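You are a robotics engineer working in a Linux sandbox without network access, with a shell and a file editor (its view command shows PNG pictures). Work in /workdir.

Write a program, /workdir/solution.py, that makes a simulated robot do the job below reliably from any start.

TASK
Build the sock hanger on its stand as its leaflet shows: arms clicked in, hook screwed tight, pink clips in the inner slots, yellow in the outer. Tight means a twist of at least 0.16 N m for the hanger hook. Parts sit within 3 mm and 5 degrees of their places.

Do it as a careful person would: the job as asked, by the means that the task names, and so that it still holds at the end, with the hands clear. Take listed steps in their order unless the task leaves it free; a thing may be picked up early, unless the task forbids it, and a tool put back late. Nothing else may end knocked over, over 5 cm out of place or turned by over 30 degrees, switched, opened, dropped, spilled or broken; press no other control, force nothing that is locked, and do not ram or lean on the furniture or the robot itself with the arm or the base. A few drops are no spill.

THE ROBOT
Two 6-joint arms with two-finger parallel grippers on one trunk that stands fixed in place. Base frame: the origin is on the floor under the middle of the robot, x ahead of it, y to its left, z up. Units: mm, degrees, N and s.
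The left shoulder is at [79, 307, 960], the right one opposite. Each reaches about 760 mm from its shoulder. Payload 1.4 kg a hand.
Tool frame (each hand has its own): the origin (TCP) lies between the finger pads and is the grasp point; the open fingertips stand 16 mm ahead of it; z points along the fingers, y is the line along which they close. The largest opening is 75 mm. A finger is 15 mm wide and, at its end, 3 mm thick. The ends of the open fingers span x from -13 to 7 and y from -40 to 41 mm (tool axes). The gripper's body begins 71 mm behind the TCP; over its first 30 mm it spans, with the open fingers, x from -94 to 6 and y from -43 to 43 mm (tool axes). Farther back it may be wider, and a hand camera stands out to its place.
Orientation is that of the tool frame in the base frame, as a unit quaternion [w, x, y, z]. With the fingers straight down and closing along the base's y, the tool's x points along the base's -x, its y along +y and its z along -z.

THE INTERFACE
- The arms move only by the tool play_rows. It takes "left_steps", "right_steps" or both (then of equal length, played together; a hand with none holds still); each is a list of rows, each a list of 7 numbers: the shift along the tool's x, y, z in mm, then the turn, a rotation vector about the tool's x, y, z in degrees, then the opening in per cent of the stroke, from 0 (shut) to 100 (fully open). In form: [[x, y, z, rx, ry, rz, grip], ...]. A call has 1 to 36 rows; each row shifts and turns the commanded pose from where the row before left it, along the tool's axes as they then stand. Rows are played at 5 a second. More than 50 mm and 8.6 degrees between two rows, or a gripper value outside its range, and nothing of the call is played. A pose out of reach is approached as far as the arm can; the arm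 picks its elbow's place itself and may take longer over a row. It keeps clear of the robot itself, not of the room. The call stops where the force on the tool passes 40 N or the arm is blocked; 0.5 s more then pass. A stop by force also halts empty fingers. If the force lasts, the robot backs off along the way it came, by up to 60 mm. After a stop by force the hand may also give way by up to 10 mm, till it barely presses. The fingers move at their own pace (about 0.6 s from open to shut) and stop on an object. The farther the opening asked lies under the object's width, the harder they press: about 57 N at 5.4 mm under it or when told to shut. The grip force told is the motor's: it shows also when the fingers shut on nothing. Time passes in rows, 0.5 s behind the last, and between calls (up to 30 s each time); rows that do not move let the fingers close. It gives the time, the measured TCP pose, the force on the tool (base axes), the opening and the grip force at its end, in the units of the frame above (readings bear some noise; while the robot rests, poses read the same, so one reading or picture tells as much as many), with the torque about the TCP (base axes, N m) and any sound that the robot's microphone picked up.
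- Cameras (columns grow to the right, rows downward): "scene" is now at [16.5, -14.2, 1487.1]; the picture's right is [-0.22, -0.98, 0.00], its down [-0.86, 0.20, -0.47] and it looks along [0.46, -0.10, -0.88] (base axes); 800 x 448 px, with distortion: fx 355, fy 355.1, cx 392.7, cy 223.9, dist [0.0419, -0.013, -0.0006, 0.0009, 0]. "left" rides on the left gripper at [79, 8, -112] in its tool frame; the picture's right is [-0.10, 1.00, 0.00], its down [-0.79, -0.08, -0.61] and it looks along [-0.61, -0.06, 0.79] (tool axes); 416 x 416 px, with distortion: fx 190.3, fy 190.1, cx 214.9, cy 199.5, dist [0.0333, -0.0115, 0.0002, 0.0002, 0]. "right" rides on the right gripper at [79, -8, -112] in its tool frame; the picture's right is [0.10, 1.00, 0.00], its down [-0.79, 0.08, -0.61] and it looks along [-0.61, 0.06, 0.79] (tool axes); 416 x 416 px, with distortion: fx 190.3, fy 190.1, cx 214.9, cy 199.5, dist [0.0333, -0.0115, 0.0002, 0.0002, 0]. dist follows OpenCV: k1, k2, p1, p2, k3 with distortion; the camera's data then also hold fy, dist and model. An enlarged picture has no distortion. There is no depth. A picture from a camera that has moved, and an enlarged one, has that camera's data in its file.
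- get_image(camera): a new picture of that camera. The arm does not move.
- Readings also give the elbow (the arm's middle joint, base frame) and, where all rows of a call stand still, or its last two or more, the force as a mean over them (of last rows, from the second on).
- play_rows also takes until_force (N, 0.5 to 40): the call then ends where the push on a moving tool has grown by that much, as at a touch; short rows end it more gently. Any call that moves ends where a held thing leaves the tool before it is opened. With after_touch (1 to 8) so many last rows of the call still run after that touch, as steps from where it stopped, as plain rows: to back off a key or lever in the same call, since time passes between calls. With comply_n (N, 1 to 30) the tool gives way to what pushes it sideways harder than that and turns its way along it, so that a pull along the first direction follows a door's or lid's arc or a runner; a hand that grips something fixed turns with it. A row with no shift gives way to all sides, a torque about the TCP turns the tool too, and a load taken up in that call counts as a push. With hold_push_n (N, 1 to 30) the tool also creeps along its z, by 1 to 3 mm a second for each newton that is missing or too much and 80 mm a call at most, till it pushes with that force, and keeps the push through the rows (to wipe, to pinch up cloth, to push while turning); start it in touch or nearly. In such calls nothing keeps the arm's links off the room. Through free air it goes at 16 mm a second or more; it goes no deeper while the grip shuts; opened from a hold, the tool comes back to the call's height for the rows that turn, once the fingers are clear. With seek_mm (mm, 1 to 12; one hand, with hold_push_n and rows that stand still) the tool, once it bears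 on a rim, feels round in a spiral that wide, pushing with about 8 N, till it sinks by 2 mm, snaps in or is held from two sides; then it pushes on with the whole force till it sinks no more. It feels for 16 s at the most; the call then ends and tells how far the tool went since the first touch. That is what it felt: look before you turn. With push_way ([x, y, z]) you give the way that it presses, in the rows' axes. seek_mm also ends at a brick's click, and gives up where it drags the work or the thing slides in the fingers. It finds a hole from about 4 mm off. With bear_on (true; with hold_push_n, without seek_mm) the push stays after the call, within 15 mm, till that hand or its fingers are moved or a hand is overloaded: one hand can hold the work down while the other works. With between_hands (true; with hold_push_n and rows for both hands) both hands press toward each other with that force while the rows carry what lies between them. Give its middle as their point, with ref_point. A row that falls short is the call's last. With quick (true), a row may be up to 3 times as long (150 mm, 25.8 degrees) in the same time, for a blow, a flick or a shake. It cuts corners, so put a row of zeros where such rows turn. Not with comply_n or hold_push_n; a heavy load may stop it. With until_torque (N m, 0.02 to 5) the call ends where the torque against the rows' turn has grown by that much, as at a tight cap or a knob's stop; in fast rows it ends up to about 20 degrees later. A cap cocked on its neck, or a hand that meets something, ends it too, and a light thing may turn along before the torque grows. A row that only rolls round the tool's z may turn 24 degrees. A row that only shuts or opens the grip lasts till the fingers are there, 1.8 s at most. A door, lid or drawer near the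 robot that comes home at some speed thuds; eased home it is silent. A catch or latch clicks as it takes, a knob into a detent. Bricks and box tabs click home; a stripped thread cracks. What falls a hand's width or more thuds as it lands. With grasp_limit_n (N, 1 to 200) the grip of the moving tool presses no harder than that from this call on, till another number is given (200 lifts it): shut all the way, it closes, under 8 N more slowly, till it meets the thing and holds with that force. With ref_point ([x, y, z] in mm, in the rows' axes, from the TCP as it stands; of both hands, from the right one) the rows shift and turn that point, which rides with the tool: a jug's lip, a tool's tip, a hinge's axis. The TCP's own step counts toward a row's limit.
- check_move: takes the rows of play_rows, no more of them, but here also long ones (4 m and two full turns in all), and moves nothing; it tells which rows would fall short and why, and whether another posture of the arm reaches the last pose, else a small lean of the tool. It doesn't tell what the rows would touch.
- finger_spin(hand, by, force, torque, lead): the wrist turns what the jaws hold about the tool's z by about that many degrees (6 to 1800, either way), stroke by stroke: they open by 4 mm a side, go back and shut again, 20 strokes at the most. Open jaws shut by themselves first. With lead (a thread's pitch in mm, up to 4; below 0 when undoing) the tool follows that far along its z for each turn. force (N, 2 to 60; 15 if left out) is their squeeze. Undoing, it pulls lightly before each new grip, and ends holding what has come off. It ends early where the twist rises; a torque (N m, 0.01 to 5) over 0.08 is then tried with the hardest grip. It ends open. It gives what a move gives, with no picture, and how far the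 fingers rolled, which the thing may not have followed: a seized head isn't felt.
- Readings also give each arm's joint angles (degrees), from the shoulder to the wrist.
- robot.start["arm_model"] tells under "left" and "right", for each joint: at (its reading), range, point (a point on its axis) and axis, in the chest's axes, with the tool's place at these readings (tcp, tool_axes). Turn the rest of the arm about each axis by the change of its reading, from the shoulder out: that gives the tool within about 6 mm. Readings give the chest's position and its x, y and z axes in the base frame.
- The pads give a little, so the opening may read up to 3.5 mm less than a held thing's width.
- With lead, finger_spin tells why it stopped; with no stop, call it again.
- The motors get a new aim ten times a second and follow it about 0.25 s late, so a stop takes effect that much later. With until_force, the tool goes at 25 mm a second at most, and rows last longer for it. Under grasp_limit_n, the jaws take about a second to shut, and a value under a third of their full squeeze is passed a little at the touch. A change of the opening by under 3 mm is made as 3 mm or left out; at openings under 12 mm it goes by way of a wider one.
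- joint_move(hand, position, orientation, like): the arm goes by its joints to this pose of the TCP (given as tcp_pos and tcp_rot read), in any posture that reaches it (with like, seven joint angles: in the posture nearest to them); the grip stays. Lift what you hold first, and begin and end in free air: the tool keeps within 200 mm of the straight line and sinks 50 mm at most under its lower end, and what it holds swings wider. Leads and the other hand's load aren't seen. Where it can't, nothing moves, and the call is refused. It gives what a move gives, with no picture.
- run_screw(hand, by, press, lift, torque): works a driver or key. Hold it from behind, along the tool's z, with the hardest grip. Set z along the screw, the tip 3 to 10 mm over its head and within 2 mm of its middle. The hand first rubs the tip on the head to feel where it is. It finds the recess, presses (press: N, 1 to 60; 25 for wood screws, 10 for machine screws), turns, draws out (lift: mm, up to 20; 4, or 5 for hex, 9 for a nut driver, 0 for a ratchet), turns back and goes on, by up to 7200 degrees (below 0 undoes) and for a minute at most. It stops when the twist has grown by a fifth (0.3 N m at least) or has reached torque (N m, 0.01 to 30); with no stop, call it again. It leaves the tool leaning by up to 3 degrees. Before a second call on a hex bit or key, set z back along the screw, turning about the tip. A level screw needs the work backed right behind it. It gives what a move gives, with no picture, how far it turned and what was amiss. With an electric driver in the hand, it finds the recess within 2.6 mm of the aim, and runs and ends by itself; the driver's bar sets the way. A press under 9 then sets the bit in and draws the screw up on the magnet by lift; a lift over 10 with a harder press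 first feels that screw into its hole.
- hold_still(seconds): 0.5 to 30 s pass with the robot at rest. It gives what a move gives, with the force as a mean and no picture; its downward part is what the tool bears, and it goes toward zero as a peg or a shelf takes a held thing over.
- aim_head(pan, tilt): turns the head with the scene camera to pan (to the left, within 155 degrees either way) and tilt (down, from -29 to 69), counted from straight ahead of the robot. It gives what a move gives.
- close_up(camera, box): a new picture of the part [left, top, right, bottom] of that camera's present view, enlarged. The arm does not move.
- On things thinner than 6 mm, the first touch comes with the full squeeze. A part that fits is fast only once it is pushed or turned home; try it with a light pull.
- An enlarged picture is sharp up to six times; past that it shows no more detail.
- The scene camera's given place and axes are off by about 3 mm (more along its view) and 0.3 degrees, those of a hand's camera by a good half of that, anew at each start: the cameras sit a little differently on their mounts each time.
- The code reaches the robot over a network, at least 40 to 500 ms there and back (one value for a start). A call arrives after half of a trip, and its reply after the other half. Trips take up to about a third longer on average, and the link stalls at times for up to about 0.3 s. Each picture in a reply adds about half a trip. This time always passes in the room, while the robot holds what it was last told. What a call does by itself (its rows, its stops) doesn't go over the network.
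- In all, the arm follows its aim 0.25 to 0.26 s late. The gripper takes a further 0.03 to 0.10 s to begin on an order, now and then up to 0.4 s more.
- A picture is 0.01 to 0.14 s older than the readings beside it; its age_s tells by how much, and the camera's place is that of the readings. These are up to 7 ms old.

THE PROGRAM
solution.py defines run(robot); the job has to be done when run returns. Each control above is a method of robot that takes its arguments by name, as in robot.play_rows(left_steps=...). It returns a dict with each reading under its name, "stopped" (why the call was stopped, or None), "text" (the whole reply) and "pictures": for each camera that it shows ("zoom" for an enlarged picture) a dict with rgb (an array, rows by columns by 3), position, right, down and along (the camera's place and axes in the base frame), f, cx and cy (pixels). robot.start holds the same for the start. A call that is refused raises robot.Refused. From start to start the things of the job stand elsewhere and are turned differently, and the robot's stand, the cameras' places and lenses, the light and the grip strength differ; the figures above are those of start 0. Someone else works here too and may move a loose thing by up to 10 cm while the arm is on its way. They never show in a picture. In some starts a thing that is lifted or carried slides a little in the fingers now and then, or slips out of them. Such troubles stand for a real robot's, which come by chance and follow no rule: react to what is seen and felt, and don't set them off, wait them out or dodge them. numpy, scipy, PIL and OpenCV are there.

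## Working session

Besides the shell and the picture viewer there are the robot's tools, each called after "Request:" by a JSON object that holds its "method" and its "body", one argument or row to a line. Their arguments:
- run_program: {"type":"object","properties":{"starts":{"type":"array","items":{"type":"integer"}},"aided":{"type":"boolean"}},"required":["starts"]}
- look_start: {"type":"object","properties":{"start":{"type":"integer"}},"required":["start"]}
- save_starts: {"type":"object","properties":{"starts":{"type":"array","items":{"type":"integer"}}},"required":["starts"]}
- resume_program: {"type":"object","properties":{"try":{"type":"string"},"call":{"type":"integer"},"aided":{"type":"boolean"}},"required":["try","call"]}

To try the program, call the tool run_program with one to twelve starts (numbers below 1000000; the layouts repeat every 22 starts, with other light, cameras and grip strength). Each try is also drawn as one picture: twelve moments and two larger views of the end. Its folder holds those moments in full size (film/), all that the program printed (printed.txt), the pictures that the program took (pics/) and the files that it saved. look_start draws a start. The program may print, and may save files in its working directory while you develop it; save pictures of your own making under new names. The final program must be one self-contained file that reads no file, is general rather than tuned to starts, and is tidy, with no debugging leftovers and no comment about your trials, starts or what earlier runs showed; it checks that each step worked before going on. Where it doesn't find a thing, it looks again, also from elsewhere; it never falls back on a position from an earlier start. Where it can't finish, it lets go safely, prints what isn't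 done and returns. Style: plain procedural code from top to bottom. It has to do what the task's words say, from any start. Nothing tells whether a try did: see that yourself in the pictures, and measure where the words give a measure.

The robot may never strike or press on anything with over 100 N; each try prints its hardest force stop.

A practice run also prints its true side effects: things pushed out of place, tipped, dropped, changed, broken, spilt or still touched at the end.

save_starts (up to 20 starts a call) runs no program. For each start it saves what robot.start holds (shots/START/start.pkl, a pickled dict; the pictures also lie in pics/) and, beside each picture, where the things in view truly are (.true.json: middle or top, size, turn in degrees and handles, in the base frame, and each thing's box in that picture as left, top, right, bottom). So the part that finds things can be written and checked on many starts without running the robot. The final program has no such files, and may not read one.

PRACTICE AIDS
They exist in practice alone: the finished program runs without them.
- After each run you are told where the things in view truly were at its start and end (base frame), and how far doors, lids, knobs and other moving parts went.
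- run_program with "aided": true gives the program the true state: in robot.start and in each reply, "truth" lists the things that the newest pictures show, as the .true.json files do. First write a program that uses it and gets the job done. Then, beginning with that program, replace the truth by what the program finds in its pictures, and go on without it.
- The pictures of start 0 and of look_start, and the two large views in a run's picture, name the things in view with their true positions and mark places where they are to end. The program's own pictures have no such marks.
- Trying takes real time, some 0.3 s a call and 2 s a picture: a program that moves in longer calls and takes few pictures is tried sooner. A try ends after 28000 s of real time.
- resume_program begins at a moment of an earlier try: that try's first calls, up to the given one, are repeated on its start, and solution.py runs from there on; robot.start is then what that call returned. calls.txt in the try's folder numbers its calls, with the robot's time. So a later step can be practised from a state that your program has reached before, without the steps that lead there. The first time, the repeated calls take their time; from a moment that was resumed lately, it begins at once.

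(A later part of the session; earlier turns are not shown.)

```bash
cd /workdir; cat src/55_world* src/60_survey*
```

```text
# ---------------------------------------------------------------- what stands where
# A thing or a stop is a dict: kind, frame and site ("table", "hole", "pocket", "stud" or "slot").
# On the hanger it also has a name, and local: its frame in the hub's frame.

SLOT_RADIUS, PLAY = dict(pink=76, yellow=125), 5.7
CELL, CORNER, MARGINS = 2.0, np.array([-100.0, -760.0]), (2, 6, 12, 20)


def among(thing, things):
    return any(thing is other for other in things)


def hanger():
    return now["hub"] @ spin(now["twist"])


def on_hanger(kind, k, yaw=0):
    """The k-th place for a kind of part, with the part turned there by yaw."""
    site, place = dict(arm=("pocket", (0, 0, 0)), hook=("stud", (0, 0, 17.3))).get(kind) or ("slot", (SLOT_RADIUS[kind], 0, 9))
    local = spin(60 * k) @ spin(yaw, place)
    return dict(kind=kind, site=site, name=(kind, k), local=local, frame=hanger() @ local)


def vacant(kind):
    """The numbers of the places for a kind of part in which nothing is known to be."""
    taken = list(now["built"]) + [thing.get("name") for thing in now["things"]]
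    return [k for k in range(COUNTS[kind]) if (kind, k) not in taken]


def slot_way(stop):
    """The direction in which a slot is open."""
    return (hanger() @ spin(60 * stop["name"][1]))[:3, :3] @ (0, -1, 0)


def perches(frame, stop):
    """A clip's frame, and as it may hang with its head on the ramps at the slot's mouth."""
    return [pose(frame[:3, 3], rot(np.cross(slot_way(stop), UP) * tilt) @ frame[:3, :3]) for tilt in (0, 8, 16, -8)]


def frame_of(thing):
    return hanger() @ thing["local"] if "local" in thing else thing["frame"]


def points_of(thing):
    return apply(frame_of(thing), KIT[thing["kind"]]["bulk"])


def hung():
    return [thing for thing in now["things"] if "local" in thing] + list(now["built"].values())


def hanger_points():
    return np.vstack([apply(hanger(), HUB_POINTS)] + [points_of(thing) for thing in hung()])


def reliefs(*without, more=()):
    """Maps of how high things stand, with every thing widened by each of the margins."""
    things = [dict(kind="block", frame=now["block"]), *now["things"], *now["built"].values(), *more]
    points = np.vstack([now["clutter"], apply(hanger(), HUB_POINTS)]
                       + [points_of(thing) for thing in things if not among(thing, without)])
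    points = points[np.argsort(points[:, 2])]
    relief = np.full((560, 760), TABLE, np.float32)
    relief[cells(points)] = points[:, 2].clip(TABLE)
    relief[:105, 200:560] = 1400
    return np.array([cv2.dilate(relief, disc(int(margin / CELL))) for margin in MARGINS])


def cells(points):
    index = ((points[..., :2] - CORNER) / CELL).astype(int)
    return index[..., 0].clip(0, 559), index[..., 1].clip(0, 759)


@functools.lru_cache(None)
def hand_points(width):
    """Points on the hand's skin, those of the fingertips first, and how many these are."""
    parts = hand_parts(width)
    tips = np.vstack([skin(corners[:8], 4.5) for corners in parts[:2]])
    others = np.vstack([skin(corners, gap) for corners, gap in zip(parts, (11, 11, 14, 28, 11, 14))])
    return np.vstack([tips, others[others[:, 2] < -11]]).astype(np.float32), len(tips)


def room(hand, tools, width, maps, load=()):
    """For each pose: 0 if the hand or its load touches something, up to 3 if all is well clear."""
    points, tips = hand_points(round(width))
    points = np.vstack([points, np.reshape(load, (-1, 3))]).astype(np.float32)
    points = points @ tools[:, :3, :3].transpose(0, 2, 1).astype(np.float32) + tools[:, None, :3, 3].astype(np.float32)
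    q = np.radians(joints_for(hand, tools))
    swing, pitch = -SIDE[hand] * q[:, 0], q[:, 1:4].sum(1) - np.pi
    ahead = np.c_[np.cos(swing) * np.cos(pitch), np.sin(swing) * np.cos(pitch), -np.sin(pitch)]
    wrist = (tools @ inv(FLANGE))[:, :3, 3]
    points = np.concatenate([points, np.stack([wrist + ahead * d - 35 * UP for d in (40, 70, 100)], 1)], 1)
    where_, height = cells(points), points[..., 2]
    gaps = [height - relief[where_] for relief in maps]
    above_table = height[:, tips:].min(1) - TABLE
    return np.sum([(gaps[k][:, :tips].min(1) > -2.5) & (gaps[k + 1][:, tips:].min(1) > MARGINS[k + 1] - 3)
                   & (above_table > 5) for k in range(3)], axis=0)


def effort(hand, tools, width, maps, lift=20, side=None):
    """How awkward each pose is, with the way there from above and from the side; infinite where it cannot be had.

    Poses count as awkward where the hand's camera has no clear view, and near one that has failed."""
    ways = [tools] if side is None else [tools, pose(side) @ tools]
    spare = np.min([reserve(hand, way) for way in ways + [raised(ways[-1], lift)]], axis=0)
    rows, cost = np.flatnonzero(spare > 3), np.full(len(tools), np.inf)
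    if len(rows):
        space = np.min([room(hand, way[rows], width, maps) for way in ways], axis=0)
        line = np.moveaxis(tools[rows, :3] @ np.linspace((79, 0, -112, 1), (16, 0, -13, 1), 14).T, 1, 2)
        blind = (line[..., 2] < maps[1][cells(line)] + 8).any(1)
        cost[rows] = (np.maximum(0, 25 - spare[rows]) / 11) ** 2 + np.array([np.inf, 4, 1, 0])[space] + 2 * blind
    for tool in (tool for other, tool in now["shunned"] if other == hand):
        cost += 6 * (np.linalg.norm(tools[:, :3, 3] - tool[:3, 3], axis=1) < 15) * ((tools[:, :3, :3] * tool[:3, :3]).sum((1, 2)) > 2.9)
    return cost


def easiest(tools, width, maps, extra=0):
    """The hand and the index of the least awkward of some poses."""
    cost = np.array([effort(hand, tools, width, maps) + extra for hand in HANDS])
    if cost.min() == np.inf:
        raise Trouble("no hand has room there")
    return HANDS[cost.min(1).argmin()], cost.min(0).argmin()


def from_hub(points):
    return np.linalg.norm(points[..., :2] - now["hub"][:2, 3], axis=-1)


def on_ground(points):
    """Which points are over the part of the table that belongs to the kit."""
    x, y, _ = apply(inv(now["table"]), points).T
    return (x > -300) & (x < 200) & (y > -290) & (y < 380)


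def built_shape():
    """The hub with the roots of its arms, in the hub's frame."""
    root = ARM[0][ARM[0][:, 0] < 62], ARM[1]
    return joined(HUB, *[placed(root, spin(60 * k)) for kind, k in now["built"] if kind == "arm"])


def around(camera, frame, *without):
    """The solids of what may hide a frame from a camera: hub, block and the parts near the line of sight."""
    start = frame[:3, 3]
    line = start + unit(eye_of(camera)[:3, 3] - start) * np.arange(0, 160, 25)[:, None]
    near = [thing for thing in now["things"] + list(now["built"].values()) if not among(thing, without)
            and np.linalg.norm(points_of(thing)[::9, None] - line, axis=2).min() < 45]
    shapes = [placed(KIT[thing["kind"]]["shape"], frame_of(thing)) for thing in near]
    return joined(placed(BLOCK, now["block"]), placed(HUB, hanger()), *shapes)[1]


# ---------------------------------------------------------------- finding the things on the table

def panorama(camera):
    """One sharp picture, put together from nine enlarged ones and toned like the first overview of the table."""
    plain = dict(now["robot"].get_image(camera=camera)["pictures"][camera], eye=eye_of(camera))
    zoom, lower = (4, 40) if camera == "scene" else (3, -1)
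    frame = np.array(plain["rgb"].shape[1::-1])
    middle, half = frame // 2 + (0, lower), frame // (2 * zoom)
    width, height = zoom * (6 * half - 28)
    whole = dict(f=zoom * plain["f"], cx=width / 2 + zoom * (plain["cx"] - middle[0]), cy=height / 2 + zoom * (plain["cy"] - middle[1]),
                 rgb=np.zeros((height, width, 3), np.uint8), eye=plain["eye"], camera=camera)
    spots = (np.indices((20, 10)).T.reshape(-1, 2) + 0.5) * frame / (20, 10)
    ground = on_level(plain, spots / (1, 1 + (camera in HANDS)), TABLE)
    ground = ground[np.argsort(from_hub(ground))[:80]]
    tone = np.median(shades_at(now["overview"], spots_of(now["overview"], ground)) / shades_at(plain, spots_of(plain, ground)), 0)
    for place in itertools.product((-1, 0, 1), repeat=2):
        centre = middle + place * (2 * half - 8)
        tile = now["robot"].close_up(camera=camera, box=[*map(int, centre - half), *map(int, centre + half)])["pictures"]["zoom"]
        gain = np.median(shades_at(plain, spots_of(plain, apply(plain["eye"], 99 * rays(tile, spots)))) / shades_at(tile, spots.astype(int)), 0)
        k = whole["f"] / tile["f"]
        fit_in = np.array([[k, 0, whole["cx"] - k * tile["cx"]], [0, k, whole["cy"] - k * tile["cy"]]])
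        cv2.warpAffine((tile["rgb"] * gain * tone).clip(0, 255).astype(np.uint8), fit_in, (int(width), int(height)), whole["rgb"],
                       borderMode=cv2.BORDER_TRANSPARENT)
    return whole


def ramp(value, low, high):
    return np.clip((value - low) / (high - low), 0, 1)


def tints(rgb):
    """For each colour of the kit, how plainly each pixel has it."""
    hue, rich, bright = cv2.split(cv2.cvtColor((rgb / now["white"]).astype(np.float32), cv2.COLOR_RGB2HSV))
    plain = ramp(rich * bright, 0.07, 0.14) * ramp(rich, 0.25, 0.4)
    return dict(arm=plain * ramp(abs(hue - 186), 30, 18), pink=plain * ramp(abs(hue - 332), 28, 18),
                yellow=plain * ramp(abs(hue - 50), 13, 9), wood=plain * ramp(abs(hue - 25), 20, 14),
                hook=ramp(bright, 0.45, 0.65) * ramp(rich, 0.3, 0.2))


def shrunk(picture, times):
    return dict(picture, f=picture["f"] / times, cx=(picture["cx"] + 0.5) / times - 0.5, cy=(picture["cy"] + 0.5) / times - 0.5,
                rgb=cv2.resize(picture["rgb"], None, fx=1 / times, fy=1 / times, interpolation=cv2.INTER_AREA))


def cropped(picture, points, margin):
    spots = spots_of(picture, points)
    (u0, v0), (u1, v1) = np.maximum(spots.min(0) - margin, 0), spots.max(0) + margin
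    return dict(f=picture["f"], cx=picture["cx"] - u0, cy=picture["cy"] - v0, rgb=picture["rgb"][v0:v1, u0:u1])


def stamp(picture, points, grow=0):
    """Marks where points of the base frame show in a picture."""
    mark = np.zeros(picture["rgb"].shape[:2], np.float32)
    mark[tuple(spots_of(picture, points).T[::-1])] = 1
    return cv2.dilate(mark, np.ones((2 * grow + 1,) * 2))


def ground_of(picture):
    """For each pixel, its place on the table's level."""
    height, width = picture["rgb"].shape[:2]
    return on_level(picture, np.indices((width, height)).T.reshape(-1, 2), TABLE).reshape(height, width, 3)


def disc(radius):
    return cv2.getStructuringElement(cv2.MORPH_ELLIPSE, (2 * radius + 1,) * 2)


def best_matches(small, tint, spot, bulk, rests, reach, step):
    """Lays a thing's outline, at each rest and turn, over the colour near a spot; the best come first."""
    matches, to_camera, tint, near = [], inv(small["eye"]), np.pad(tint, 300), disc(reach)
    for k, rest in enumerate(rests):
        points = apply(rest, bulk)
        level = TABLE + points[:, 2].mean()
        here = on_level(small, [spot], level)[0]
        for yaw in range(0, 360, step):
            ground = spin(yaw, (*here[:2], TABLE))
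            spots = np.round(pixels(small, apply(to_camera @ ground, points)) - spot).clip(-200, 200).astype(int)
            corner = spots.min(0) - 4
            inside = np.zeros(np.ptp(spots, axis=0)[::-1] + 9, np.float32)
            inside[spots[:, 1] - corner[1], spots[:, 0] - corner[0]] = 1
            rim = cv2.dilate(inside, np.ones((7, 7))) - inside
            u, v = spot + corner - reach + 300
            merit = near * cv2.matchTemplate(tint[v:v + len(rim) + 2 * reach, u:u + len(rim.T) + 2 * reach],
                                             inside / inside.sum() - rim / rim.sum(), cv2.TM_CCORR)
            there = on_level(small, [spot - reach + np.unravel_index(merit.argmax(), merit.shape)[::-1]], level)[0]
            matches.append((merit.max(), k, pose(there - here) @ ground))
    return sorted(matches, key=lambda match: -match[0])


def standing_out(tint, blur):
    return cv2.GaussianBlur(tint, (0, 0), blur) - 1.3 * cv2.GaussianBlur(tint, (0, 0), 3 * blur)


def best_fit(picture, kind, rests, matches, step):
    """Tries the good matches, one for each rest and rough turn, on the sharp picture's edges."""
    tried, best, eye, flat = [], (0, 0.0, None), picture["eye"], rests is KIT[kind]["rests"]
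    shifts = range(-48, 49, 8) if kind == "block" else (0,)
    for merit, k, ground in matches:
        yaw = bearing(ground[:3, 0])
        if merit > max(0.25, matches[0][0] - 0.15) and all(k != j or abs(wrap(yaw - other)) > 2.5 * step for j, other in tried):
            tried.append((k, yaw))
            shape = placed(KIT[kind]["shape"], rests[k])
            cover = [part @ eye for part in around(picture["camera"], ground)] if kind != "block" else []
            views = [inv(eye) @ ground @ spin(step * d, (0, y, 0)) for d in (0, -0.4, 0.4) for y in shifts]
            fit = search(cropped(picture, apply(ground, shape[0][:, :3]), 30 + 2 * max(shifts)), shape, views, 4, cover,
                         (5, 5, 0.01, 0.7, 0.7, 5) if flat else (6, 6, 6, 8, 8, 5))
            share = fit["share"] * min(1, fit["count"] / 110)
            best = max(best, (share + 0.3 * merit, share, eye @ fit["view"] @ rests[k]), key=lambda entry: entry[0])
            if len(tried) > (9 if flat else 45) or best[1] < 0.35 and len(tried) > (3 if flat else 9):
                break
    return best[1:]


def find_lying(picture, small, tint, area, kind, rests, tries):
    """Yields the frames of things of a kind that lie in an area, wherever its colour stands out."""
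    bulk = KIT[kind]["bulk"]
    blur, reach, step = dict(arm=(4, 32, 8), hook=(5, 14, 15), block=(16, 70, 4)).get(kind, (3, 22, 10))
    seeds = standing_out(tint, blur) * area
    while tries and seeds.max() > 0.12:
        seed = np.array(np.unravel_index(seeds.argmax(), seeds.shape)[::-1])
        _, k, ground = best_matches(small, tint, seed, bulk, KIT[kind]["rests"][:2], reach, step)[0]
        spot = spots_of(small, apply(ground @ KIT[kind]["rests"][k], KIT[kind]["middle"]))[0]
        share, frame = best_fit(picture, kind, rests, best_matches(small, tint, spot, bulk, rests, 12, step), step)
        print("   lying", picture["camera"], kind, seed, round(float(seeds.max()), 2), round(share, 2), *[] if frame is None else (frame[:3, 3].round(), frame[2, :3]))  #dbg
        if share > (0.66 if kind == "block" else 0.6) and not (picture["camera"] == "scene" and missed(frame)):
            yield frame
            tint = tint * (1 - stamp(small, apply(frame, bulk), 2))
            seeds = np.minimum(seeds, standing_out(tint, blur))
        else:
            tries -= 1
            cv2.circle(seeds, tuple(map(int, seed)), reach // 2 + 6, 0, -1)


def missed(frame):
    """Whether a hand has twice found nothing where the scene camera shows a part."""
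    return sum(size(frame[:3, 3] - place) < 8 for place in now["missed"]) > 1


def unfound(kind):
    return COUNTS[kind] - sum(thing["kind"] == kind for thing in now["things"] + list(now["built"].values()))


def known_in(small):
    """Marks the hanger and the parts that have been found."""
    return stamp(small, np.vstack([hanger_points()] + [points_of(thing) for thing in now["things"]]), 2)


def find_parts(picture, small, area, fallen):
    """Seeks in a picture the parts that are still unfound, lying flat or fallen anyhow."""
    tint = tints(small["rgb"])
    for kind in COUNTS:
        rests, tries = (FALLEN[kind], 2) if fallen else (KIT[kind]["rests"], 15)
        for frame in itertools.islice(find_lying(picture, small, tint[kind] * (1 - known_in(small)), area, kind, rests, tries), unfound(kind)):
            now["things"].append(dict(kind=kind, frame=frame, site="table", fallen=fallen))


def find_standing(small, tint, block, unseen):
    """Which clips stand in which holes of the block: the choice that best explains the colours."""
    bulk = KIT["pink"]["bulk"]
    frames = sorted((block @ hole for hole in HOLES), key=lambda f: -size(f[:3, 3] - now["scene"][:3, 3]))
    marks = np.array([stamp(small, apply(f, bulk[bulk[:, 2] > -50])) > 0 for f in frames])
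    area = marks.any(0) & (unseen == 0)
    seen, marks = np.c_[tint["pink"][area], tint["yellow"][area]], marks[:, area]
    looks, kinds = {None: (0, 0), "pink": (1, 0), "yellow": (0, 1)}, [None] * len(frames)

    def misfit(choice):
        drawn = np.zeros_like(seen)
        for mark, kind in zip(marks, choice):
            drawn[mark & bool(kind)] = looks[kind]
        return ((drawn - seen) ** 2).sum()

    for i in list(range(len(frames)))[::-1] * 3:
        kinds[i] = min(looks, key=lambda kind: misfit(kinds[:i] + [kind] + kinds[i + 1:]))
    return [dict(kind=kind, frame=frame, site="hole") for kind, frame in zip(kinds, frames) if kind and not missed(frame)]


def find_leaflet(small, large, places):
    """Where the leaflet shows, and its frame: it is the large white patch nearest to the hub."""
    away = np.linalg.norm(places - now["hub"][:3, 3], axis=2)
    labels = cv2.connectedComponents(large * (away < 450))[1]
    if not labels.any():
        raise lost("the leaflet")
    patch = labels == labels.flat[np.where(labels > 0, away, np.inf).argmin()]
    hull = cv2.convexHull(cv2.findNonZero(patch.astype(np.uint8)))[:, 0]
    corners = places[hull[:, 1], hull[:, 0]]
    runs = np.roll(corners, -1, 0) - corners
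    i = np.argmax([np.cross(run, UP) @ unit(corner + run / 2 - now["hub"][:3, 3]) for corner, run in zip(corners, runs)])
    foot = spin(bearing(-runs[i]), corners[i] + runs[i] / 2)
    views = [inv(now["scene"]) @ foot @ spin(turn) @ pose((x, 0, 0)) for x in range(-105, 106, 15) for turn in (-4, -2, 0, 2, 4)]
    fit = search(small, LEAFLET, views, 8, give=(10, 10, 0.01, 0.01, 0.01, 3))
    print("   leaflet", round(fit["share"], 2), fit["count"], between(foot, now["scene"] @ fit["view"]))  #dbg
    return cv2.fillConvexPoly(large * 0, hull, 1), now["scene"] @ fit["view"]


def other_leaflets(places):
    """The frames of leaflets that stand beside the kit's, from the places of their white."""
    x, y, _ = apply(inv(now["table"]), places).T
    sides = [(side, (x > 50) & (x < 260) & (side * y > 300)) for side in (1, -1)]
    return [now["table"] @ spin(-90, (x[near].min(), side * (abs(y[near]).min() + 205), TABLE - HUB_TOP))
            for side, near in sides if near.sum() > 200]


def scene_fit(picture, shape, frames, reach, cover, give):
    fit = search(cropped(picture, apply(frames[0], shape[0][:, :3]), 60), shape, [inv(now["scene"]) @ frame for frame in frames], reach,
                 [part @ now["scene"] for part in cover], give)
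    return dict(fit, frame=now["scene"] @ fit["view"])


def check_hanger(picture):
    """Notes the hanger's twist, and forgets the parts that are no longer seen on it."""
    whole = joined(HUB, *[placed(ARM, thing["local"]) for thing in now["built"].values() if thing["kind"] == "arm"])
    hub = scene_fit(picture, whole, [now["hub"] @ spin(turn) for turn in np.arange(-9, 8, 1.5)], 2, (), (1, 1, 0.1, 0.5, 0.5, 2))
    if hub["share"] < 0.45:
        raise lost("the hanger on its stand")
    now["twist"] = between(now["hub"], hub["frame"])[5]
    for thing in hung():
        frames = [frame_of(thing) @ spin(turn) for turn in (range(0, 360, 15) if thing["kind"] == "hook" else (0,))]
        seen = scene_fit(picture, KIT[thing["kind"]]["shape"], frames, 2, around("scene", frames[0], thing), (1.5, 1.5, 1, 1, 1, 3))
        print("   check", thing["name"], round(seen["share"], 2), seen["count"], between(frames[0], seen["frame"]))  #dbg
        if seen["share"] < (0.56 if thing["kind"] in SLOT_RADIUS else 0.4):
            now["built"].pop(thing["name"], None)
            now["things"] = [other for other in now["things"] if other is not thing]
        elif thing["kind"] == "hook":
            thing["local"] = thing["local"] @ spin(bearing((inv(frames[0]) @ seen["frame"])[:3, 0]))


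def find_placed(picture):
    """Seeks the unfound parts in their places on the hanger, where they may have been left unfinished."""
    for stop in [on_hanger(kind, k) for kind in COUNTS for k in vacant(kind)]:
        kind = stop["kind"]
        if not unfound(kind) or kind in SLOT_RADIUS and ("arm", stop["name"][1]) not in now["built"]:
            continue
        frames = [stop["frame"] @ spin(yaw) for yaw in range(0, dict(arm=1, hook=360).get(kind, 180), 20)]
        if kind in SLOT_RADIUS:
            frames = [perch for frame in frames for perch in perches(frame, stop)]
        seen = scene_fit(picture, KIT[kind]["shape"], frames, 7, around("scene", frames[0]), (3, 3, 3, 3, 3, 5))
        shades = shades_at(picture, spots_of(picture, apply(seen["frame"], KIT[kind]["spot"] + np.c_[circle(4, 8), np.zeros(8)])))
        print("   placed", stop["name"], round(seen["share"], 2), seen["count"], tints(shades[None])[kind].mean().round(2), between(frames[0], seen["frame"]))  #dbg
        if seen["share"] < 0.6 or tints(shades[None])[kind].mean() < 0.5:
            continue
        if kind in SLOT_RADIUS:
            now["things"].append(dict(stop, local=inv(hanger()) @ seen["frame"]))
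        elif kind == "hook":
            now["built"][stop["name"]], now["tight"] = on_hanger(kind, 0, bearing((inv(hanger()) @ seen["frame"])[:3, 0])), 0
        else:
            now["built"][stop["name"]] = dict(stop, loose=1)


def look_again(suspects):
    """Seeks the unfound parts with the hands' cameras: at some suspect places first, then from all round the hanger."""
    ring = [apply(now["table"], (x, y, TABLE - HUB_TOP)) for x, y in ((-110, 0), (-30, 130), (-30, -130), (-220, -140), (-220, 140), (0, 300))]
    ways = np.array([(heading, tilt, back) for heading in range(-120, 121, 15) for tilt in range(-15, 35, 15) for back in (130, 170)])
    for spot, aside in [(spot, aside) for spot in suspects for aside in (0, 70, -70)] + [(spot, 0) for spot in ring]:
        if not any(map(unfound, COUNTS)):
            break
        tools = np.array([tool_pose(spot, heading, tilt) @ pose((-12, 0, -back)) for heading, tilt, back in ways])
        inward = bearing(now["hub"][:3, 3] - spot) + aside
        try:
            hand, i = easiest(tools, 75, reliefs(), (wrap(ways[:, 0] - inward) / 40) ** 2 + ((ways[:, 1] - 10) / 25) ** 2 + ways[:, 2] / 40)
        except Trouble:
            continue
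        approach(hand, tools[i], 75)
        picture = panorama(hand)
        small = shrunk(picture, 4)
        near = np.linalg.norm(ground_of(small) - picture["eye"][:3, 3], axis=2) < 480
        find_parts(picture, small, near * (1 - stamp(small, apply(now["leaflet"], LEAFLET_POINTS), 3)), True)


def survey():
    """Looks over the table anew: what is in its place, where the other parts are and what else is in the way."""
    for hand in HANDS:
        park(hand)
    picture = panorama("scene")
    if now["built"]:
        check_hanger(picture)
    small = shrunk(picture, 3)
    tint, places, hanger = tints(small["rgb"]), ground_of(small), stamp(small, hanger_points(), 2)
    large = cv2.morphologyEx((tint["hook"] * (1 - hanger) > 0.5).astype(np.uint8), cv2.MORPH_CLOSE, disc(5))
    large = cv2.morphologyEx(large, cv2.MORPH_OPEN, disc(14))
    leaflet, now["leaflet"] = find_leaflet(small, large, places)
    now["table"] = max((now["hub"] @ spin(30 + 60 * k) for k in range(6)), key=lambda frame: frame[:3, 0] @ now["leaflet"][:3, 1])
    walls = [apply(easel, LEAFLET_POINTS) for easel in [now["leaflet"]] + other_leaflets(places[large > leaflet])]
    area = (from_hub(places) < 560) * (places[..., 0] > 130)
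    filled = (tint["wood"] + tint["pink"] + tint["yellow"]) * (1 - hanger)
    block = next(find_lying(picture, small, filled, area, "block", KIT["block"]["rests"], 15), None)
    if block is None:
        raise lost("the block of clips")
    now["block"], area = block, area * (1 - leaflet)
    now["things"] = find_standing(small, tint, block, hanger) + [thing for thing in now["things"] if "local" in thing]
    find_parts(picture, small, area, False)
    find_placed(picture)
    unknown = 1 - known_in(small)
    wood = tint["wood"] * unknown * (1 - stamp(small, apply(block, KIT["block"]["bulk"]), 3)) * area
    wood = on_level(small, np.argwhere(cv2.morphologyEx(wood, cv2.MORPH_OPEN, disc(1)) > 0.5)[:, ::-1], TABLE + 15)
    now["clutter"] = np.vstack([*walls, wood, wood[~on_ground(wood)] + 20 * UP])
    likely = area * (1 + on_ground(places.reshape(-1, 3)).reshape(area.shape))
    blots = [standing_out(tint[kind] * unknown, 4) * likely for kind in COUNTS if unfound(kind)]
    look_again([on_level(small, [np.unravel_index(blot.argmax(), blot.shape)[::-1]], TABLE + 20)[0] for blot in blots])
```

```bash
cd /workdir; cat src/70_plan*
```

```text
# ---------------------------------------------------------------- choosing hand, grip and way

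HOP = 7.0
ROLLS = (0, 3, -3, 5, -5, 7, -7, 9, -9)


def way_out(stop, maps):
    """The shift that takes a part out of its slot or from under the hanger; None where it can be lifted straight."""
    points = points_of(stop)
    if stop["site"] == "slot":
        return slot_way(stop) * (15 + ((frame_of(stop)[:3, 3] - points) @ slot_way(stop)).max()) + 5 * UP
    if stop["site"] == "table" and points[:, 2].max() < HUB_TOP and (maps[2][cells(points[from_hub(points) < 155])] > HUB_TOP).any():
        nearest = (points[from_hub(points).argmin()] - now["hub"][:3, 3]) * (1, 1, 0)
        return unit(nearest) * 158 - nearest + UP * min(25, HUB_TOP - 6 - points[:, 2].max())


def gape(stop):
    """How wide the fingers come apart for a part at a stop."""
    return 50 if stop["kind"] == "hook" and lean(frame_of(stop)) > 45 else KIT[stop["kind"]]["wide"]


def rolling(tools):
    """How awkward it is that one finger stands lower than the other."""
    return (tools[..., 2, 1] / 0.4) ** 2


def efforts(stop, maps, picking):
    """For each hand and grip, how awkward it is to hold a part at a stop."""
    kit, frame = KIT[stop["kind"]], frame_of(stop)
    tools = frame @ kit["grips"]
    usable = kit["fine"] & (rolling(tools) < 2.4) & (tools[..., 2, 2] < dict(stud=-0.62, slot=-0.08, hole=-0.08).get(stop["site"], -0.49))
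    if stop["site"] == "pocket":
        usable &= (TILTS >= -10) & (TILTS <= np.array([[55], [50]]))
    lift, side = dict(slot=75, hole=90).get(stop["site"], 20), way_out(stop, maps)
    width = gape(stop) if picking or stop["site"] != "pocket" else 20
    cost = np.full((2, *usable.shape), np.inf)
    for i, hand in enumerate(HANDS):
        cost[i][usable] = effort(hand, tools[usable], width, maps, lift, side)
        for turn in (-20, -40, -60) if stop["site"] == "stud" else ():
            cost[i][usable] = np.maximum(cost[i][usable], effort(hand, frame @ spin(turn) @ kit["grips"][usable], width, maps))
    edge_on = (stop["site"] == "slot") * (abs(tools[..., 2, :] @ (79, 0, -112, 1) - HUB_TOP + 1) < 12)
    return cost + rolling(tools) + 4 * edge_on + stop.get("strain", 0) + 4 * (side is not None and stop["site"] == "table")


def tipped(cost):
    """Efforts for setting the hook down on a slant, from which it drops upright."""
    padded = np.pad(cost, ((0, 0), (0, 0), (6, 6)), constant_values=np.inf)
    return np.array([padded[..., 6 + k:6 + k + cost.shape[2]] + (k / 3) ** 2 for k in range(-6, 7)])


def slanting(stop):
    return stop["kind"] == "hook" and stop["site"] == "table" and lean(stop["frame"]) < 10


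def elbow_room(maps):
    """A map of how far it is to the nearest thing."""
    return cv2.distanceTransform((maps[0] <= TABLE).astype(np.uint8), cv2.DIST_L2, 3) * CELL


def free_spots(maps):
    """Some spots of the bare table, clear of the hanger."""
    grid = np.stack(np.meshgrid(np.arange(240, 700, 20), np.arange(-400, 420, 20), [TABLE]), -1).reshape(-1, 3)
    grid = grid[(from_hub(grid) > 175) & np.all([on_ground(grid + (*step, 0)) for step in circle(45, 8)], axis=0)]
    free, spots = np.minimum(elbow_room(maps)[cells(grid)], 90) - grid[:, 0] / 25, []
    while len(spots) < 12 and free.max() > 8:
        spots.append(grid[free.argmax()])
        free[np.linalg.norm(grid - spots[-1], axis=1) < 55] = 0
    return spots


def bare(points, maps):
    return on_ground(points).all() and maps[2][cells(points)].max() <= TABLE


def table_stops(kind, maps):
    """Stops on the bare table, where a part can be set down to be taken anew with another grip or hand."""
    rests = KIT[kind]["rests"][1:2] if kind == "arm" else KIT[kind]["rests"]
    frames = [spin(yaw, spot) @ rest for spot in free_spots(maps) for rest in rests for yaw in range(0, 360, 20)]
    return [dict(kind=kind, site="table", frame=frame, strain=3 * ramp((inv(now["table"]) @ frame)[0, 3], -190, -290))
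            for frame in frames if bare(apply(frame, KIT[kind]["points"]), maps)]


def slot_stops(kind):
    """Stops in the free slots, where a clip can hang to be taken anew."""
    return [on_hanger(kind, k, yaw) for k in vacant(kind) for yaw in range(0, 360, 20) if kind in SLOT_RADIUS]


def askew(stop, roll):
    """A pocket entered with the arm rolled a little, which its play allows and which gains reach."""
    local = stop["local"] @ pose((0, 0, -9), (roll, 0, 0)) @ pose((0, 0, 9))
    return dict(stop, local=local, frame=hanger() @ local, strain=abs(roll) * 0.7)


def open_goals(kind):
    """The free places for a kind of part; each is a list of stops that are all equally right.

    As in the leaflet, three arms go into every other pocket first."""
    free = [k for k in range(COUNTS[kind]) if (kind, k) not in now["built"]]
    if kind == "arm" and 3 < len(free) < 6:
        free = [k for k in free if ("arm", (k + 2) % 6) in now["built"] or ("arm", (k + 4) % 6) in now["built"]]
    if kind == "arm":
        return [[askew(on_hanger(kind, k), roll) for roll in ROLLS] for k in free]
    return [[on_hanger(kind, k, yaw) for yaw in range(0, 360, 20 if kind == "hook" else 180)] for k in free]


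def routes(things, urgent=(), aside=()):
    """For each free place, the first move on the easiest way there; the most awkward place comes first.

    A way has up to two stops between. With aside (parts to keep clear of), it begins with one on the table.
    A move is the place's name, the thing, the hand, the grip, the stop and the slant at which to let go there."""
    kind, habit = things[0]["kind"], ((abs(TILTS) - 25) / 45) ** 2 + 0.5 * (TILTS < 0)
    picks = np.array([efforts(thing, reliefs(thing), True) + habit for thing in things])
    haste = np.reshape([20 * among(thing, urgent) for thing in things], (-1, 1, 1, 1))
    maps, moves, stops = reliefs(*things[:len(things) == 1]), [], None
    for goal in open_goals(kind):
        ends = np.array([efforts(stop, maps, False) for stop in goal])
        options, onward, name = goal, ends, goal[0]["name"]
        if aside or (picks + ends.min(0) - haste).min() > HOP - haste.max():
            if stops is None:
                later = reliefs(*things[:len(things) == 1], more=aside)
                stops = [] if aside else slot_stops(kind)
                stops += table_stops(kind, later) if aside or any(thing["site"] == "table" for thing in things) else []
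                takes = np.array([efforts(stop, later, True) for stop in stops]).reshape(-1, *ends.shape[1:])
                leaves = np.array([tipped(c).min(0) if slanting(stop) else c for stop, c in zip(stops, takes)]).reshape(takes.shape)
            for _ in range(2):
                worth = HOP + (takes + habit + onward.min(0)).min((1, 2, 3))
                options = goal + [dict(stop, bound=name) for stop in stops]
                onward = np.concatenate([ends, leaves + worth[:, None, None, None]])
            onward[:len(goal)] += np.inf if aside else 0
        total = picks + onward.min(0)
        i, *grip = np.unravel_index((total - haste).argmin(), total.shape)
        stop = options[onward[(slice(None), *grip)].argmin()]
        slant = 5 * (tipped(efforts(stop, later, True))[(slice(None), *grip)].argmin() - 6) if slanting(stop) else 0
        urge = total.min() * (-1 if aside else 1) + 1000 * (things[i].get("bound") == name)
        if total.min() < np.inf:
            moves.append((urge, name, things[i], HANDS[grip[0]], KIT[kind]["grips"][grip[1], grip[2]], stop, slant))
        now["log"] = now.get("log", []) + [round(float(total.min()), 1)]  #dbg
    return [move_[1:] for move_ in sorted(moves, key=lambda move_: -move_[0])]


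def hindered(things, arms):
    """The things that get harder to take once these arms stand."""
    return [thing for thing in things if arms and
            efforts(thing, reliefs(thing, more=arms), True).min() > efforts(thing, reliefs(thing), True).min() + 2.5]


def grounded(kind, frame, height=0):
    return raised(frame, TABLE + height - apply(frame, KIT[kind]["bulk"])[:, 2].min())


def leaning(frame, pitch, roll):
    """An arm's frame with its root lifted by pitch over its tip, and rolled."""
    return frame @ pose((136, 0, 0), (0, pitch, 0)) @ pose((-136, 0, 0), (roll, 0, 0))


def odd_grips(thing):
    """Grips on the thin stretches of a part as it lies, in the part's frame. They may be somewhat askew."""
    kind, frame = thing["kind"], thing["frame"]
    along, outline = bearing(frame[:3, :3] @ KIT[kind]["long"]), KIT[kind]["shape"][0][::4, :3]
    tools = np.array([spin(along + way + yaw, spot) @ pose(turn=(roll, 0, 0)) @ pinch((0, 0, 1.5), 0, tilt)
                      for spot in apply(frame, KIT[kind]["stretches"]) for way in (0, 180) for yaw in range(-40, 41, 20)
                      for roll in range(-30, 31, 15) for tilt in range(-36, 61, 12)])
    lifted = np.array([over_table(tool, ODD_WIDE, TABLE) for tool in tools])
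    odd = inv(frame) @ lifted[np.linalg.norm((lifted - tools)[:, :3, 3], axis=1) < 4]
    odd = odd[untouched(outline, odd, ODD_WIDE - 4)]
    return odd[untouched(outline, [squared(kind, grip) for grip in odd], ODD_THICK[1])]


def fetch_move(thing):
    """The easiest way to lay a part down handier with an odd grip: cost, hand, grip and the frame in which to let go.

    An arm that is let go askew or leaning drops onto its feet; one on its back may first be laid on its side."""
    kind, maps, later, drops = thing["kind"], reliefs(thing), reliefs(thing, more=arms_to_come()), [(0, 0, 0)]
    if kind == "arm":
        drops = [(pitch, roll, (roll / 12) ** 2 + pitch / 8) for pitch in (0, 10) for roll in range(-24, 25, 8)]
        drops += [(pitch, 0, pitch / 8) for pitch in (45, 52, 59)]
        drops += [(0, side * roll, 3 * HOP + abs(roll - 90) / 4) for side in (1, -1) for roll in (88, 96, 104) if lean(thing["frame"]) > 135]
    stops = [(stop["frame"], efforts(stop, later, True).min() + stop["strain"] + 2 * HOP * (kind == "hook" and not slanting(stop)))
             for stop in table_stops(kind, later)]
    frames = np.array([grounded(kind, leaning(frame, *drop[:2]), 1) for frame, _ in stops for drop in drops]).reshape(-1, 4, 4)
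    landing = np.array([handy + drop[2] for _, handy in stops for drop in drops])
    odd, corners, best = odd_grips(thing), np.vstack(hand_parts(ODD_WIDE)), (np.inf,)
    tools, skew = thing["frame"] @ odd, np.array([size(between(grip, squared(kind, grip))[3:]) for grip in odd])
    for hand in HANDS:
        picks = effort(hand, tools, ODD_WIDE, maps, 20, way_out(thing, maps)) + rolling(tools) + (skew / 18) ** 2
        for i in np.argsort(picks):
            if picks[i] + landing.min(initial=np.inf) < best[0]:
                ends = frames @ squared(kind, odd[i])
                lifts = np.maximum(0, TABLE + 6 * (corners[:, 2] < -11) - ends[:, 2, :3] @ corners.T - ends[:, 2, 3:]).max(1)
                ends[:, 2, 3] += lifts
                total = picks[i] + landing + rolling(ends) + 2 * (1 + ends[:, 2, 2]) + (lifts / 6) ** 2
                rows = np.argsort(total + np.maximum(0, 25 - reserve(hand, ends)) ** 2 / 20)[:30]
                for row, cost in zip(rows, total[rows] + effort(hand, ends[rows], ODD_WIDE, maps)):
                    best = min(best, (cost, hand, odd[i], frames[row]), key=lambda move_: move_[0])
    return best


def drag_shifts(thing, floor):
    """The shifts that take a part into the open, with their costs; the best come first."""
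    points = apply(thing["frame"], KIT[thing["kind"]]["points"])
    free, shifts = elbow_room(reliefs(thing, more=arms_to_come())).clip(None, 50), []
    for way in np.c_[circle(1, 24), np.zeros(24)]:
        snags = 0
        for distance in range(10, 170, 10):
            moved = points + way * distance
            snags += (floor[0][cells(moved)] > moved[:, 2] + 3).mean()
            if distance > 20 and on_ground(moved).mean() >= on_ground(points).mean():
                gain = free[cells(moved)].mean() - free[cells(points)].mean() - way[0] * distance / 20
                shifts.append((40 * snags + distance / 40 - gain / 3, way * distance))
    return sorted(shifts, key=lambda shift: shift[0])[:60]


def drag_move(thing):
    """The easiest way to draw a part into the open under the shut fingertips: cost, hand, first pose and shift.

    The fingers may reach under the hanger; they go in by the way on which they come out."""
    points, maps, floor = points_of(thing), reliefs(thing), reliefs(thing, *hung())
    above = np.vstack([apply(hanger(), HUB_POINTS[::90])] + [apply(frame_of(it), KIT[it["kind"]]["points"][::3]) for it in hung()])
    tops = [(*spot[:2], points[np.linalg.norm(points[:, :2] - spot[:2], axis=1) < 5, 2].max())
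            for spot in apply(thing["frame"], KIT[thing["kind"]]["stretches"])]
    tools = np.array([spin(heading, top) @ pose(turn=(roll, 0, 0)) @ tool_pose((0, 0, 0), 0, tilt) @ pose((0, 0, -14.5)) for top in tops
                      for heading in range(-150, 151, 15) for roll in range(-40, 41, 20) for tilt in range(-36, 61, 12)])
    best, shifts = (np.inf,), drag_shifts(thing, floor)
    for hand in HANDS:
        starts = effort(hand, tools, 0, floor) + 2 * rolling(tools) + (tools[:, 2, 3] - points[:, 2].min()) / 10
        rows = np.flatnonzero(starts < np.inf)
        rows = rows[untouched(above, tools[rows], 0, 3)]
        rows = rows[np.argsort(starts[rows])[:150]]
        for cost, shift in shifts:
            if cost + starts[rows].min(initial=np.inf) < best[0]:
                total = cost + starts[rows] + effort(hand, pose(shift) @ tools[rows], 0, maps)
                for i in np.argsort(total)[:20]:
                    line = np.array([raised(pose(shift * share), up) @ tools[rows[i]] for share in np.arange(0, 1, 10 / size(shift)) for up in (0, 12)])
                    if total[i] < best[0] and room(hand, line, 0, floor).all() and untouched(above, line, 0, 2).all():
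                        best = total[i], hand, tools[rows[i]], shift
    return best


def stranded():
    """The parts on the table that no usual grip takes on to their places."""
    return [thing for thing in now["things"] if thing["site"] == "table" and
            (efforts(thing, reliefs(thing), True).min() > 8 or thing["kind"] == "arm" and lean(thing["frame"]) > 30)]


def arms_to_come():
    return [on_hanger("arm", k) for k in range(6) if ("arm", k) not in now["built"]]


def choose(kind):
    """The next move of a kind of part, if there is one. What an arm of the hanger would shut in is used or put aside before."""
    things = [thing for thing in now["things"] if thing["kind"] == kind]
    if not things:
        raise lost("the next %s part" % kind)
    coming = arms_to_come()
    urgent = hindered([thing for thing in now["things"] if thing["site"] == "table" and "bound" not in thing], coming)
    fallen = [thing for thing in things if thing.get("fallen")]
    moves = routes([thing for thing in things if thing["site"] == "slot"][:1] or things, urgent + fallen)
    if not moves:
        return None
    for name, thing, *rest in moves:
        if not hindered([other for other in urgent if other is not thing], [on_hanger(*name)]):
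            return thing, *rest
    for thing in hindered([other for other in urgent if other is not moves[0][1]], [on_hanger(*moves[0][0])]):
        for move_ in routes([thing], aside=coming):
            return move_[1:]
    return moves[0][1:]


def clearing_move(kind):
    """The move that lays the nearest neighbour of a shut-in part aside."""
    shut_in = [thing for thing in now["things"] if thing["kind"] == kind]
    near = [(np.linalg.norm(points_of(thing)[::9, None, :2] - points_of(other)[::9, :2], axis=2).min(), other)
            for thing in shut_in for other in now["things"] if other["kind"] != kind and "local" not in other]
    for gap, other in sorted(near, key=lambda pair: pair[0]):
        for move_ in routes([other], aside=shut_in + arms_to_come()) if gap < 70 else ():
            return move_[1:]
    raise Trouble("no way was found to bring the next %s part to its place" % kind)
```

```bash
cd /workdir; cat src/75_carry*
```

```text
# ---------------------------------------------------------------- taking and carrying
# now["holding"] tells the hand, the kind of part, the openings that suit the grip and, as "held", the part's frame in the tool's.

def load_of(hand):
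    holding = now["holding"]
    return apply(holding["held"], KIT[holding["kind"]]["points"]) if holding and holding["hand"] == hand else ()


def travel(hand, target):
    """Takes the tool to the target, well clear of everything. An empty hand goes high; a held part stays low."""
    start, maps, errors = where(hand), reliefs(), now["errors"][hand]
    base, width, load = footing(hand, errors), max(opening(hand), now["width"][hand]), load_of(hand)
    heights = np.arange(min(start[2, 3], target[2, 3]), 1070, 20)
    ends = np.array([[joints_for(hand, inv(base) @ raised(tool, height - tool[2, 3]), 509) for tool in (start, target)] for height in heights])
    ends = ends.clip(JOINT_LOW + 2 + errors[:6], JOINT_HIGH - 2 + errors[:6])
    count = int(np.ptp(ends, axis=1).max() / 4) + 2
    grid = np.array([[base @ links(hand, q)[-1] for q in np.linspace(*pair, count)] for pair in ends])
    first, last = ((abs(heights - tool[2, 3]).argmin(), i) for tool, i in ((start, 0), (target, count - 1)))
    grid[first], grid[last] = start, target
    cost = np.array([[np.array([1000, 20, 4, 0])[room(hand, raised(row, drop), width, maps, load)] for row in grid] for drop in (0, -12)])
    cost = cost + 0.02 * (grid[..., 2, 3] - TABLE if len(load) else np.maximum(0, 900 - grid[..., 2, 3]))
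    queue, reached = [(0, [first])], set()
    while queue[0][1][-1] != last:
        total, path = heapq.heappop(queue)
        if path[-1] not in reached:
            reached.add(path[-1])
            k, i = path[-1]
            onward = [((k + up, i), cost[0, k + up, i] + 1) for up in (1, -1) if 0 <= k + up < len(heights)]
            for node, more in onward + [((k, i + 1), cost[1, k, i:i + 2].max())] * (i + 1 < count):
                heapq.heappush(queue, (total + more, path + [node]))
    path = queue[0][1]
    corners = [node for before, node, after in zip(path, path[1:], path[2:]) if after[1] - before[1] == 1]
    way = [grid[node] for node in path for _ in range(1 + (node in corners))]
    print("   way", round(queue[0][0]), [int(grid[node][2, 3]) for node in path[::4]], max(cost[0][node] for node in path).round())  #dbg
    if not move(hand, *way[1:]):
        raise Trouble("the %s hand stopped on its way: %s" % (hand, now["reply"]["stopped"]))
    if size((where(hand) - target)[:3, 3]) > 15:
        back = [reading_for(hand, tool) for tool in way[:-7:-1]]
        play(hand, steps_along(back[0], back[1:], 20, 8))
        raise Trouble("the %s hand met something on its way" % hand)


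def parked(hand):
    return size(where(hand)[:3, 3] - rest_pose(hand)[:3, 3]) < 40


def park(hand):
    if not parked(hand):
        travel(hand, rest_pose(hand))


def approach(hand, target, width):
    """Takes the other hand out of the way and this one, opened so wide, to the target."""
    park(HANDS[hand == "left"])
    if opening(hand) > width + 20:
        set_width(hand, width, 3)
    now["width"][hand] = width
    travel(hand, target)


def focus_of(kind, hand, frame):
    """Of an arm, only the stretch near the fingers is looked at; the hook is not enlarged so far that its flutes count."""
    x = np.clip(apply(inv(frame) @ where(hand), (0, 0, 12))[0], 27, 100)
    return dict(arm=column(oblong(max(15, x - 60), min(136, x + 63), -12, 9), -10, 9), hook=column(circle(36, 8), 0, 72)).get(kind)


def colour_of(fit):
    """Whether a fitted clip is pink or yellow."""
    rgb = fit["picture"]["rgb"]
    points = apply(fit["view"], KIT["pink"]["points"])
    u, v = np.round(pixels(fit["picture"], points[~hidden(points, np.zeros(3), fit["cover"], 1.0)])).astype(int).T
    shades = (rgb[v.clip(0, len(rgb) - 1), u.clip(0, len(rgb) - 1)] + 1.0) / now["white"]
    red, green, blue = np.median(shades[np.argsort(shades.min(1) / shades[:, 0])[:len(shades) // 2 + 1]], axis=0)
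    return "yellow" if green - blue > 0.15 * red else "pink"


def find(hand, thing, frame, reach):
    """Where the hand's camera sees a thing that should be within reach (mm) of a frame."""
    kind, upright = thing["kind"], thing["site"] in ("hole", "slot")
    pivot = apply(frame, KIT[kind]["spot"])
    turns = (0,) if reach < 5 or upright else (0, -4, 4) if kind == "arm" else (0, -10, 10)
    guesses = perches(frame, thing) if thing["site"] == "slot" else [swung(frame, pivot, turn) for turn in turns]
    if kind == "hook" and lean(frame) > 45 and reach > 5:
        guesses += [frame @ spin(turn) for turn in (-15, 15)]
    if thing["site"] == "hole":
        guesses = [frame @ pose((0, 0, -65), (*tilt, 0)) @ pose((0, 0, 65)) for tilt in itertools.product((0, -3, 3), range(-12, 13, 3))]
    fit = sight(hand, KIT[kind]["shape"], guesses, reach, (4, 4, 1, 1.5, 1.5, 0.2) if upright else (4, 4, 3, 2, 2, 4),
                around(hand, frame, thing), focus_of(kind, hand, frame))
    if fit["share"] < (0.55 if reach > 5 else 0.45) or kind in SLOT_RADIUS and colour_of(fit) != kind:
        now["missed"].append(frame[:3, 3])
        raise Trouble("the %s part is not where it was seen" % kind)
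    return fit["frame"]


def grips_part(hand, thick):
    return thick[0] < opening(hand) < thick[1]


def in_hand():
    """Sees anew how the held part sits in the fingers; if it seems to have slid, it is sought more widely."""
    hand, kind, held, thick = (now["holding"][key] for key in ("hand", "kind", "held", "thick"))
    if not grips_part(hand, thick):
        raise Trouble("the %s part has slipped" % kind)
    pad, fits = where(hand) @ pose((0, 0, 12)), []
    give = np.array([1, 1, 1, 1, 1, 0.1 if kind in SLOT_RADIUS else 1.5])
    slides = [(0, turn, 0) for turn in range(-27, 28, 3)]
    slides += [held[:3, :3] @ KIT[kind]["long"] * turn for turn in range(-90, 91, 9) if thick == ODD_THICK]
    for turns, reach in (([(0, 0, 0)], 3), (slides, 7)):
        guesses = [pad @ pose(turn=turn) @ pose((0, 0, -12)) @ held for turn in turns]
        fits.append(sight(hand, KIT[kind]["shape"], guesses, reach, give * (1 + reach / 4), around(hand, where(hand) @ held),
                          focus_of(kind, hand, where(hand) @ held)))
        if fits[0]["share"] > 0.7:
            break
    fit = fits[-1] if fits[-1]["share"] > fits[0]["share"] + 0.08 else fits[0]
    if fit["share"] < 0.45:
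        raise Trouble("the %s part is not seen in the fingers" % kind)
    now["holding"]["held"] = inv(where(hand)) @ fit["frame"]


def held_solids():
    holding = now["holding"]
    return placed(KIT[holding["kind"]]["shape"], where(holding["hand"]) @ holding["held"])[1]


def over_table(tool, width, level):
    """The pose, lifted if need be so that the fingertips stay clear of the table's level."""
    return backed(tool, max(0, level + 1.5 - apply(tool, hand_points(width)[0])[:, 2].min()) / size(tool[:2, 1]))


def pick(thing, hand, grip, width, thick):
    """Takes a thing, guided by the hand's camera, and lifts it clear. Tells whether the grip suited the thing as it was seen."""
    kind, frame = thing["kind"], frame_of(thing)
    approach(hand, backed(frame @ grip, 35), width)
    frame = find(hand, thing, frame, 12)
    for height in (12, 0):
        level = apply(frame, KIT[kind]["bulk"])[:, 2].min() if thing["site"] == "table" else TABLE
        tool = over_table(frame @ grip, width, level)
        if reserve(hand, tool) < -4:
            thing["frame"] = frame
            return False
        if not move(hand, backed(tool, height), pace=10):
            raise Trouble("the fingers met something beside the %s part" % kind)
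        frame = find(hand, thing, frame, 3) if height else frame
    settle(hand, tool, 0.8, 3)
    set_width(hand, 0)
    shift = way_out(thing, reliefs(thing))
    steps = [raised(tool, 20), raised(tool, 40)] if shift is None else [raised(tool, shift[2]), pose(shift) @ tool]
    if not (grips_part(hand, thick) and all(move(hand, step, pace=8, rest=0) for step in steps)):
        raise Trouble("the fingers did not get the %s part" % kind)
    now["things"] = [it for it in now["things"] if it is not thing]
    grip = inv(frame) @ tool
    now["holding"] = dict(hand=hand, kind=kind, held=inv(squared(kind, grip) if thick == ODD_THICK else grip), thick=thick)
    if thing["site"] == "slot":
        out_of_slot(hand, thing)
    in_hand()
    return True


def unload(hand):
    """Eases off until the tool no longer presses down."""
    for _ in range(6):
        if force(hand)[2] < 4:
            break
        play(hand, [np.r_[where(hand)[2, :3] * force(hand)[2] / 4, 0, 0, 0]] * 3)


def release(hand, width, height=35):
    """Opens the fingers and lifts the hand straight off."""
    set_width(hand, width)
    now["holding"] = None
    move(hand, backed(where(hand), height), pace=12)


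def lay_down(hand):
    """Lays what the hand holds, as flat as it can, on a free spot of the table."""
    maps, load = reliefs(), load_of(hand)
    bulk = np.vstack([load, hand_points(30)[0]])
    tools = [tool_pose(spot, heading, tilt) for spot in free_spots(maps)[:5] for heading in range(-90, 91, 30) for tilt in range(-30, 61, 5)]
    tools = np.array([raised(tool, TABLE + 2 - apply(tool, bulk)[:, 2].min()) for tool in tools])
    cost = [apply(tool, load.mean(0))[2] + 100 * (not bare(apply(tool, load), maps)) for tool in tools]
    tool = tools[(cost + effort(hand, tools, 64, maps)).argmin()]
    travel(hand, raised(tool, 30))
    move(hand, tool, pace=6)
    unload(hand)
    release(hand, opening(hand) + 20)


def free_hands():
    """Sets down what is held and takes both hands out of the way."""
    for hand in HANDS:
        if not parked(hand):
            unload(hand)
            if now["holding"] and now["holding"]["hand"] == hand and opening(hand) > 2.5:
                lay_down(hand)
            else:
                release(hand, now["width"][hand] or opening(hand) + 20, 25)
            park(hand)
```

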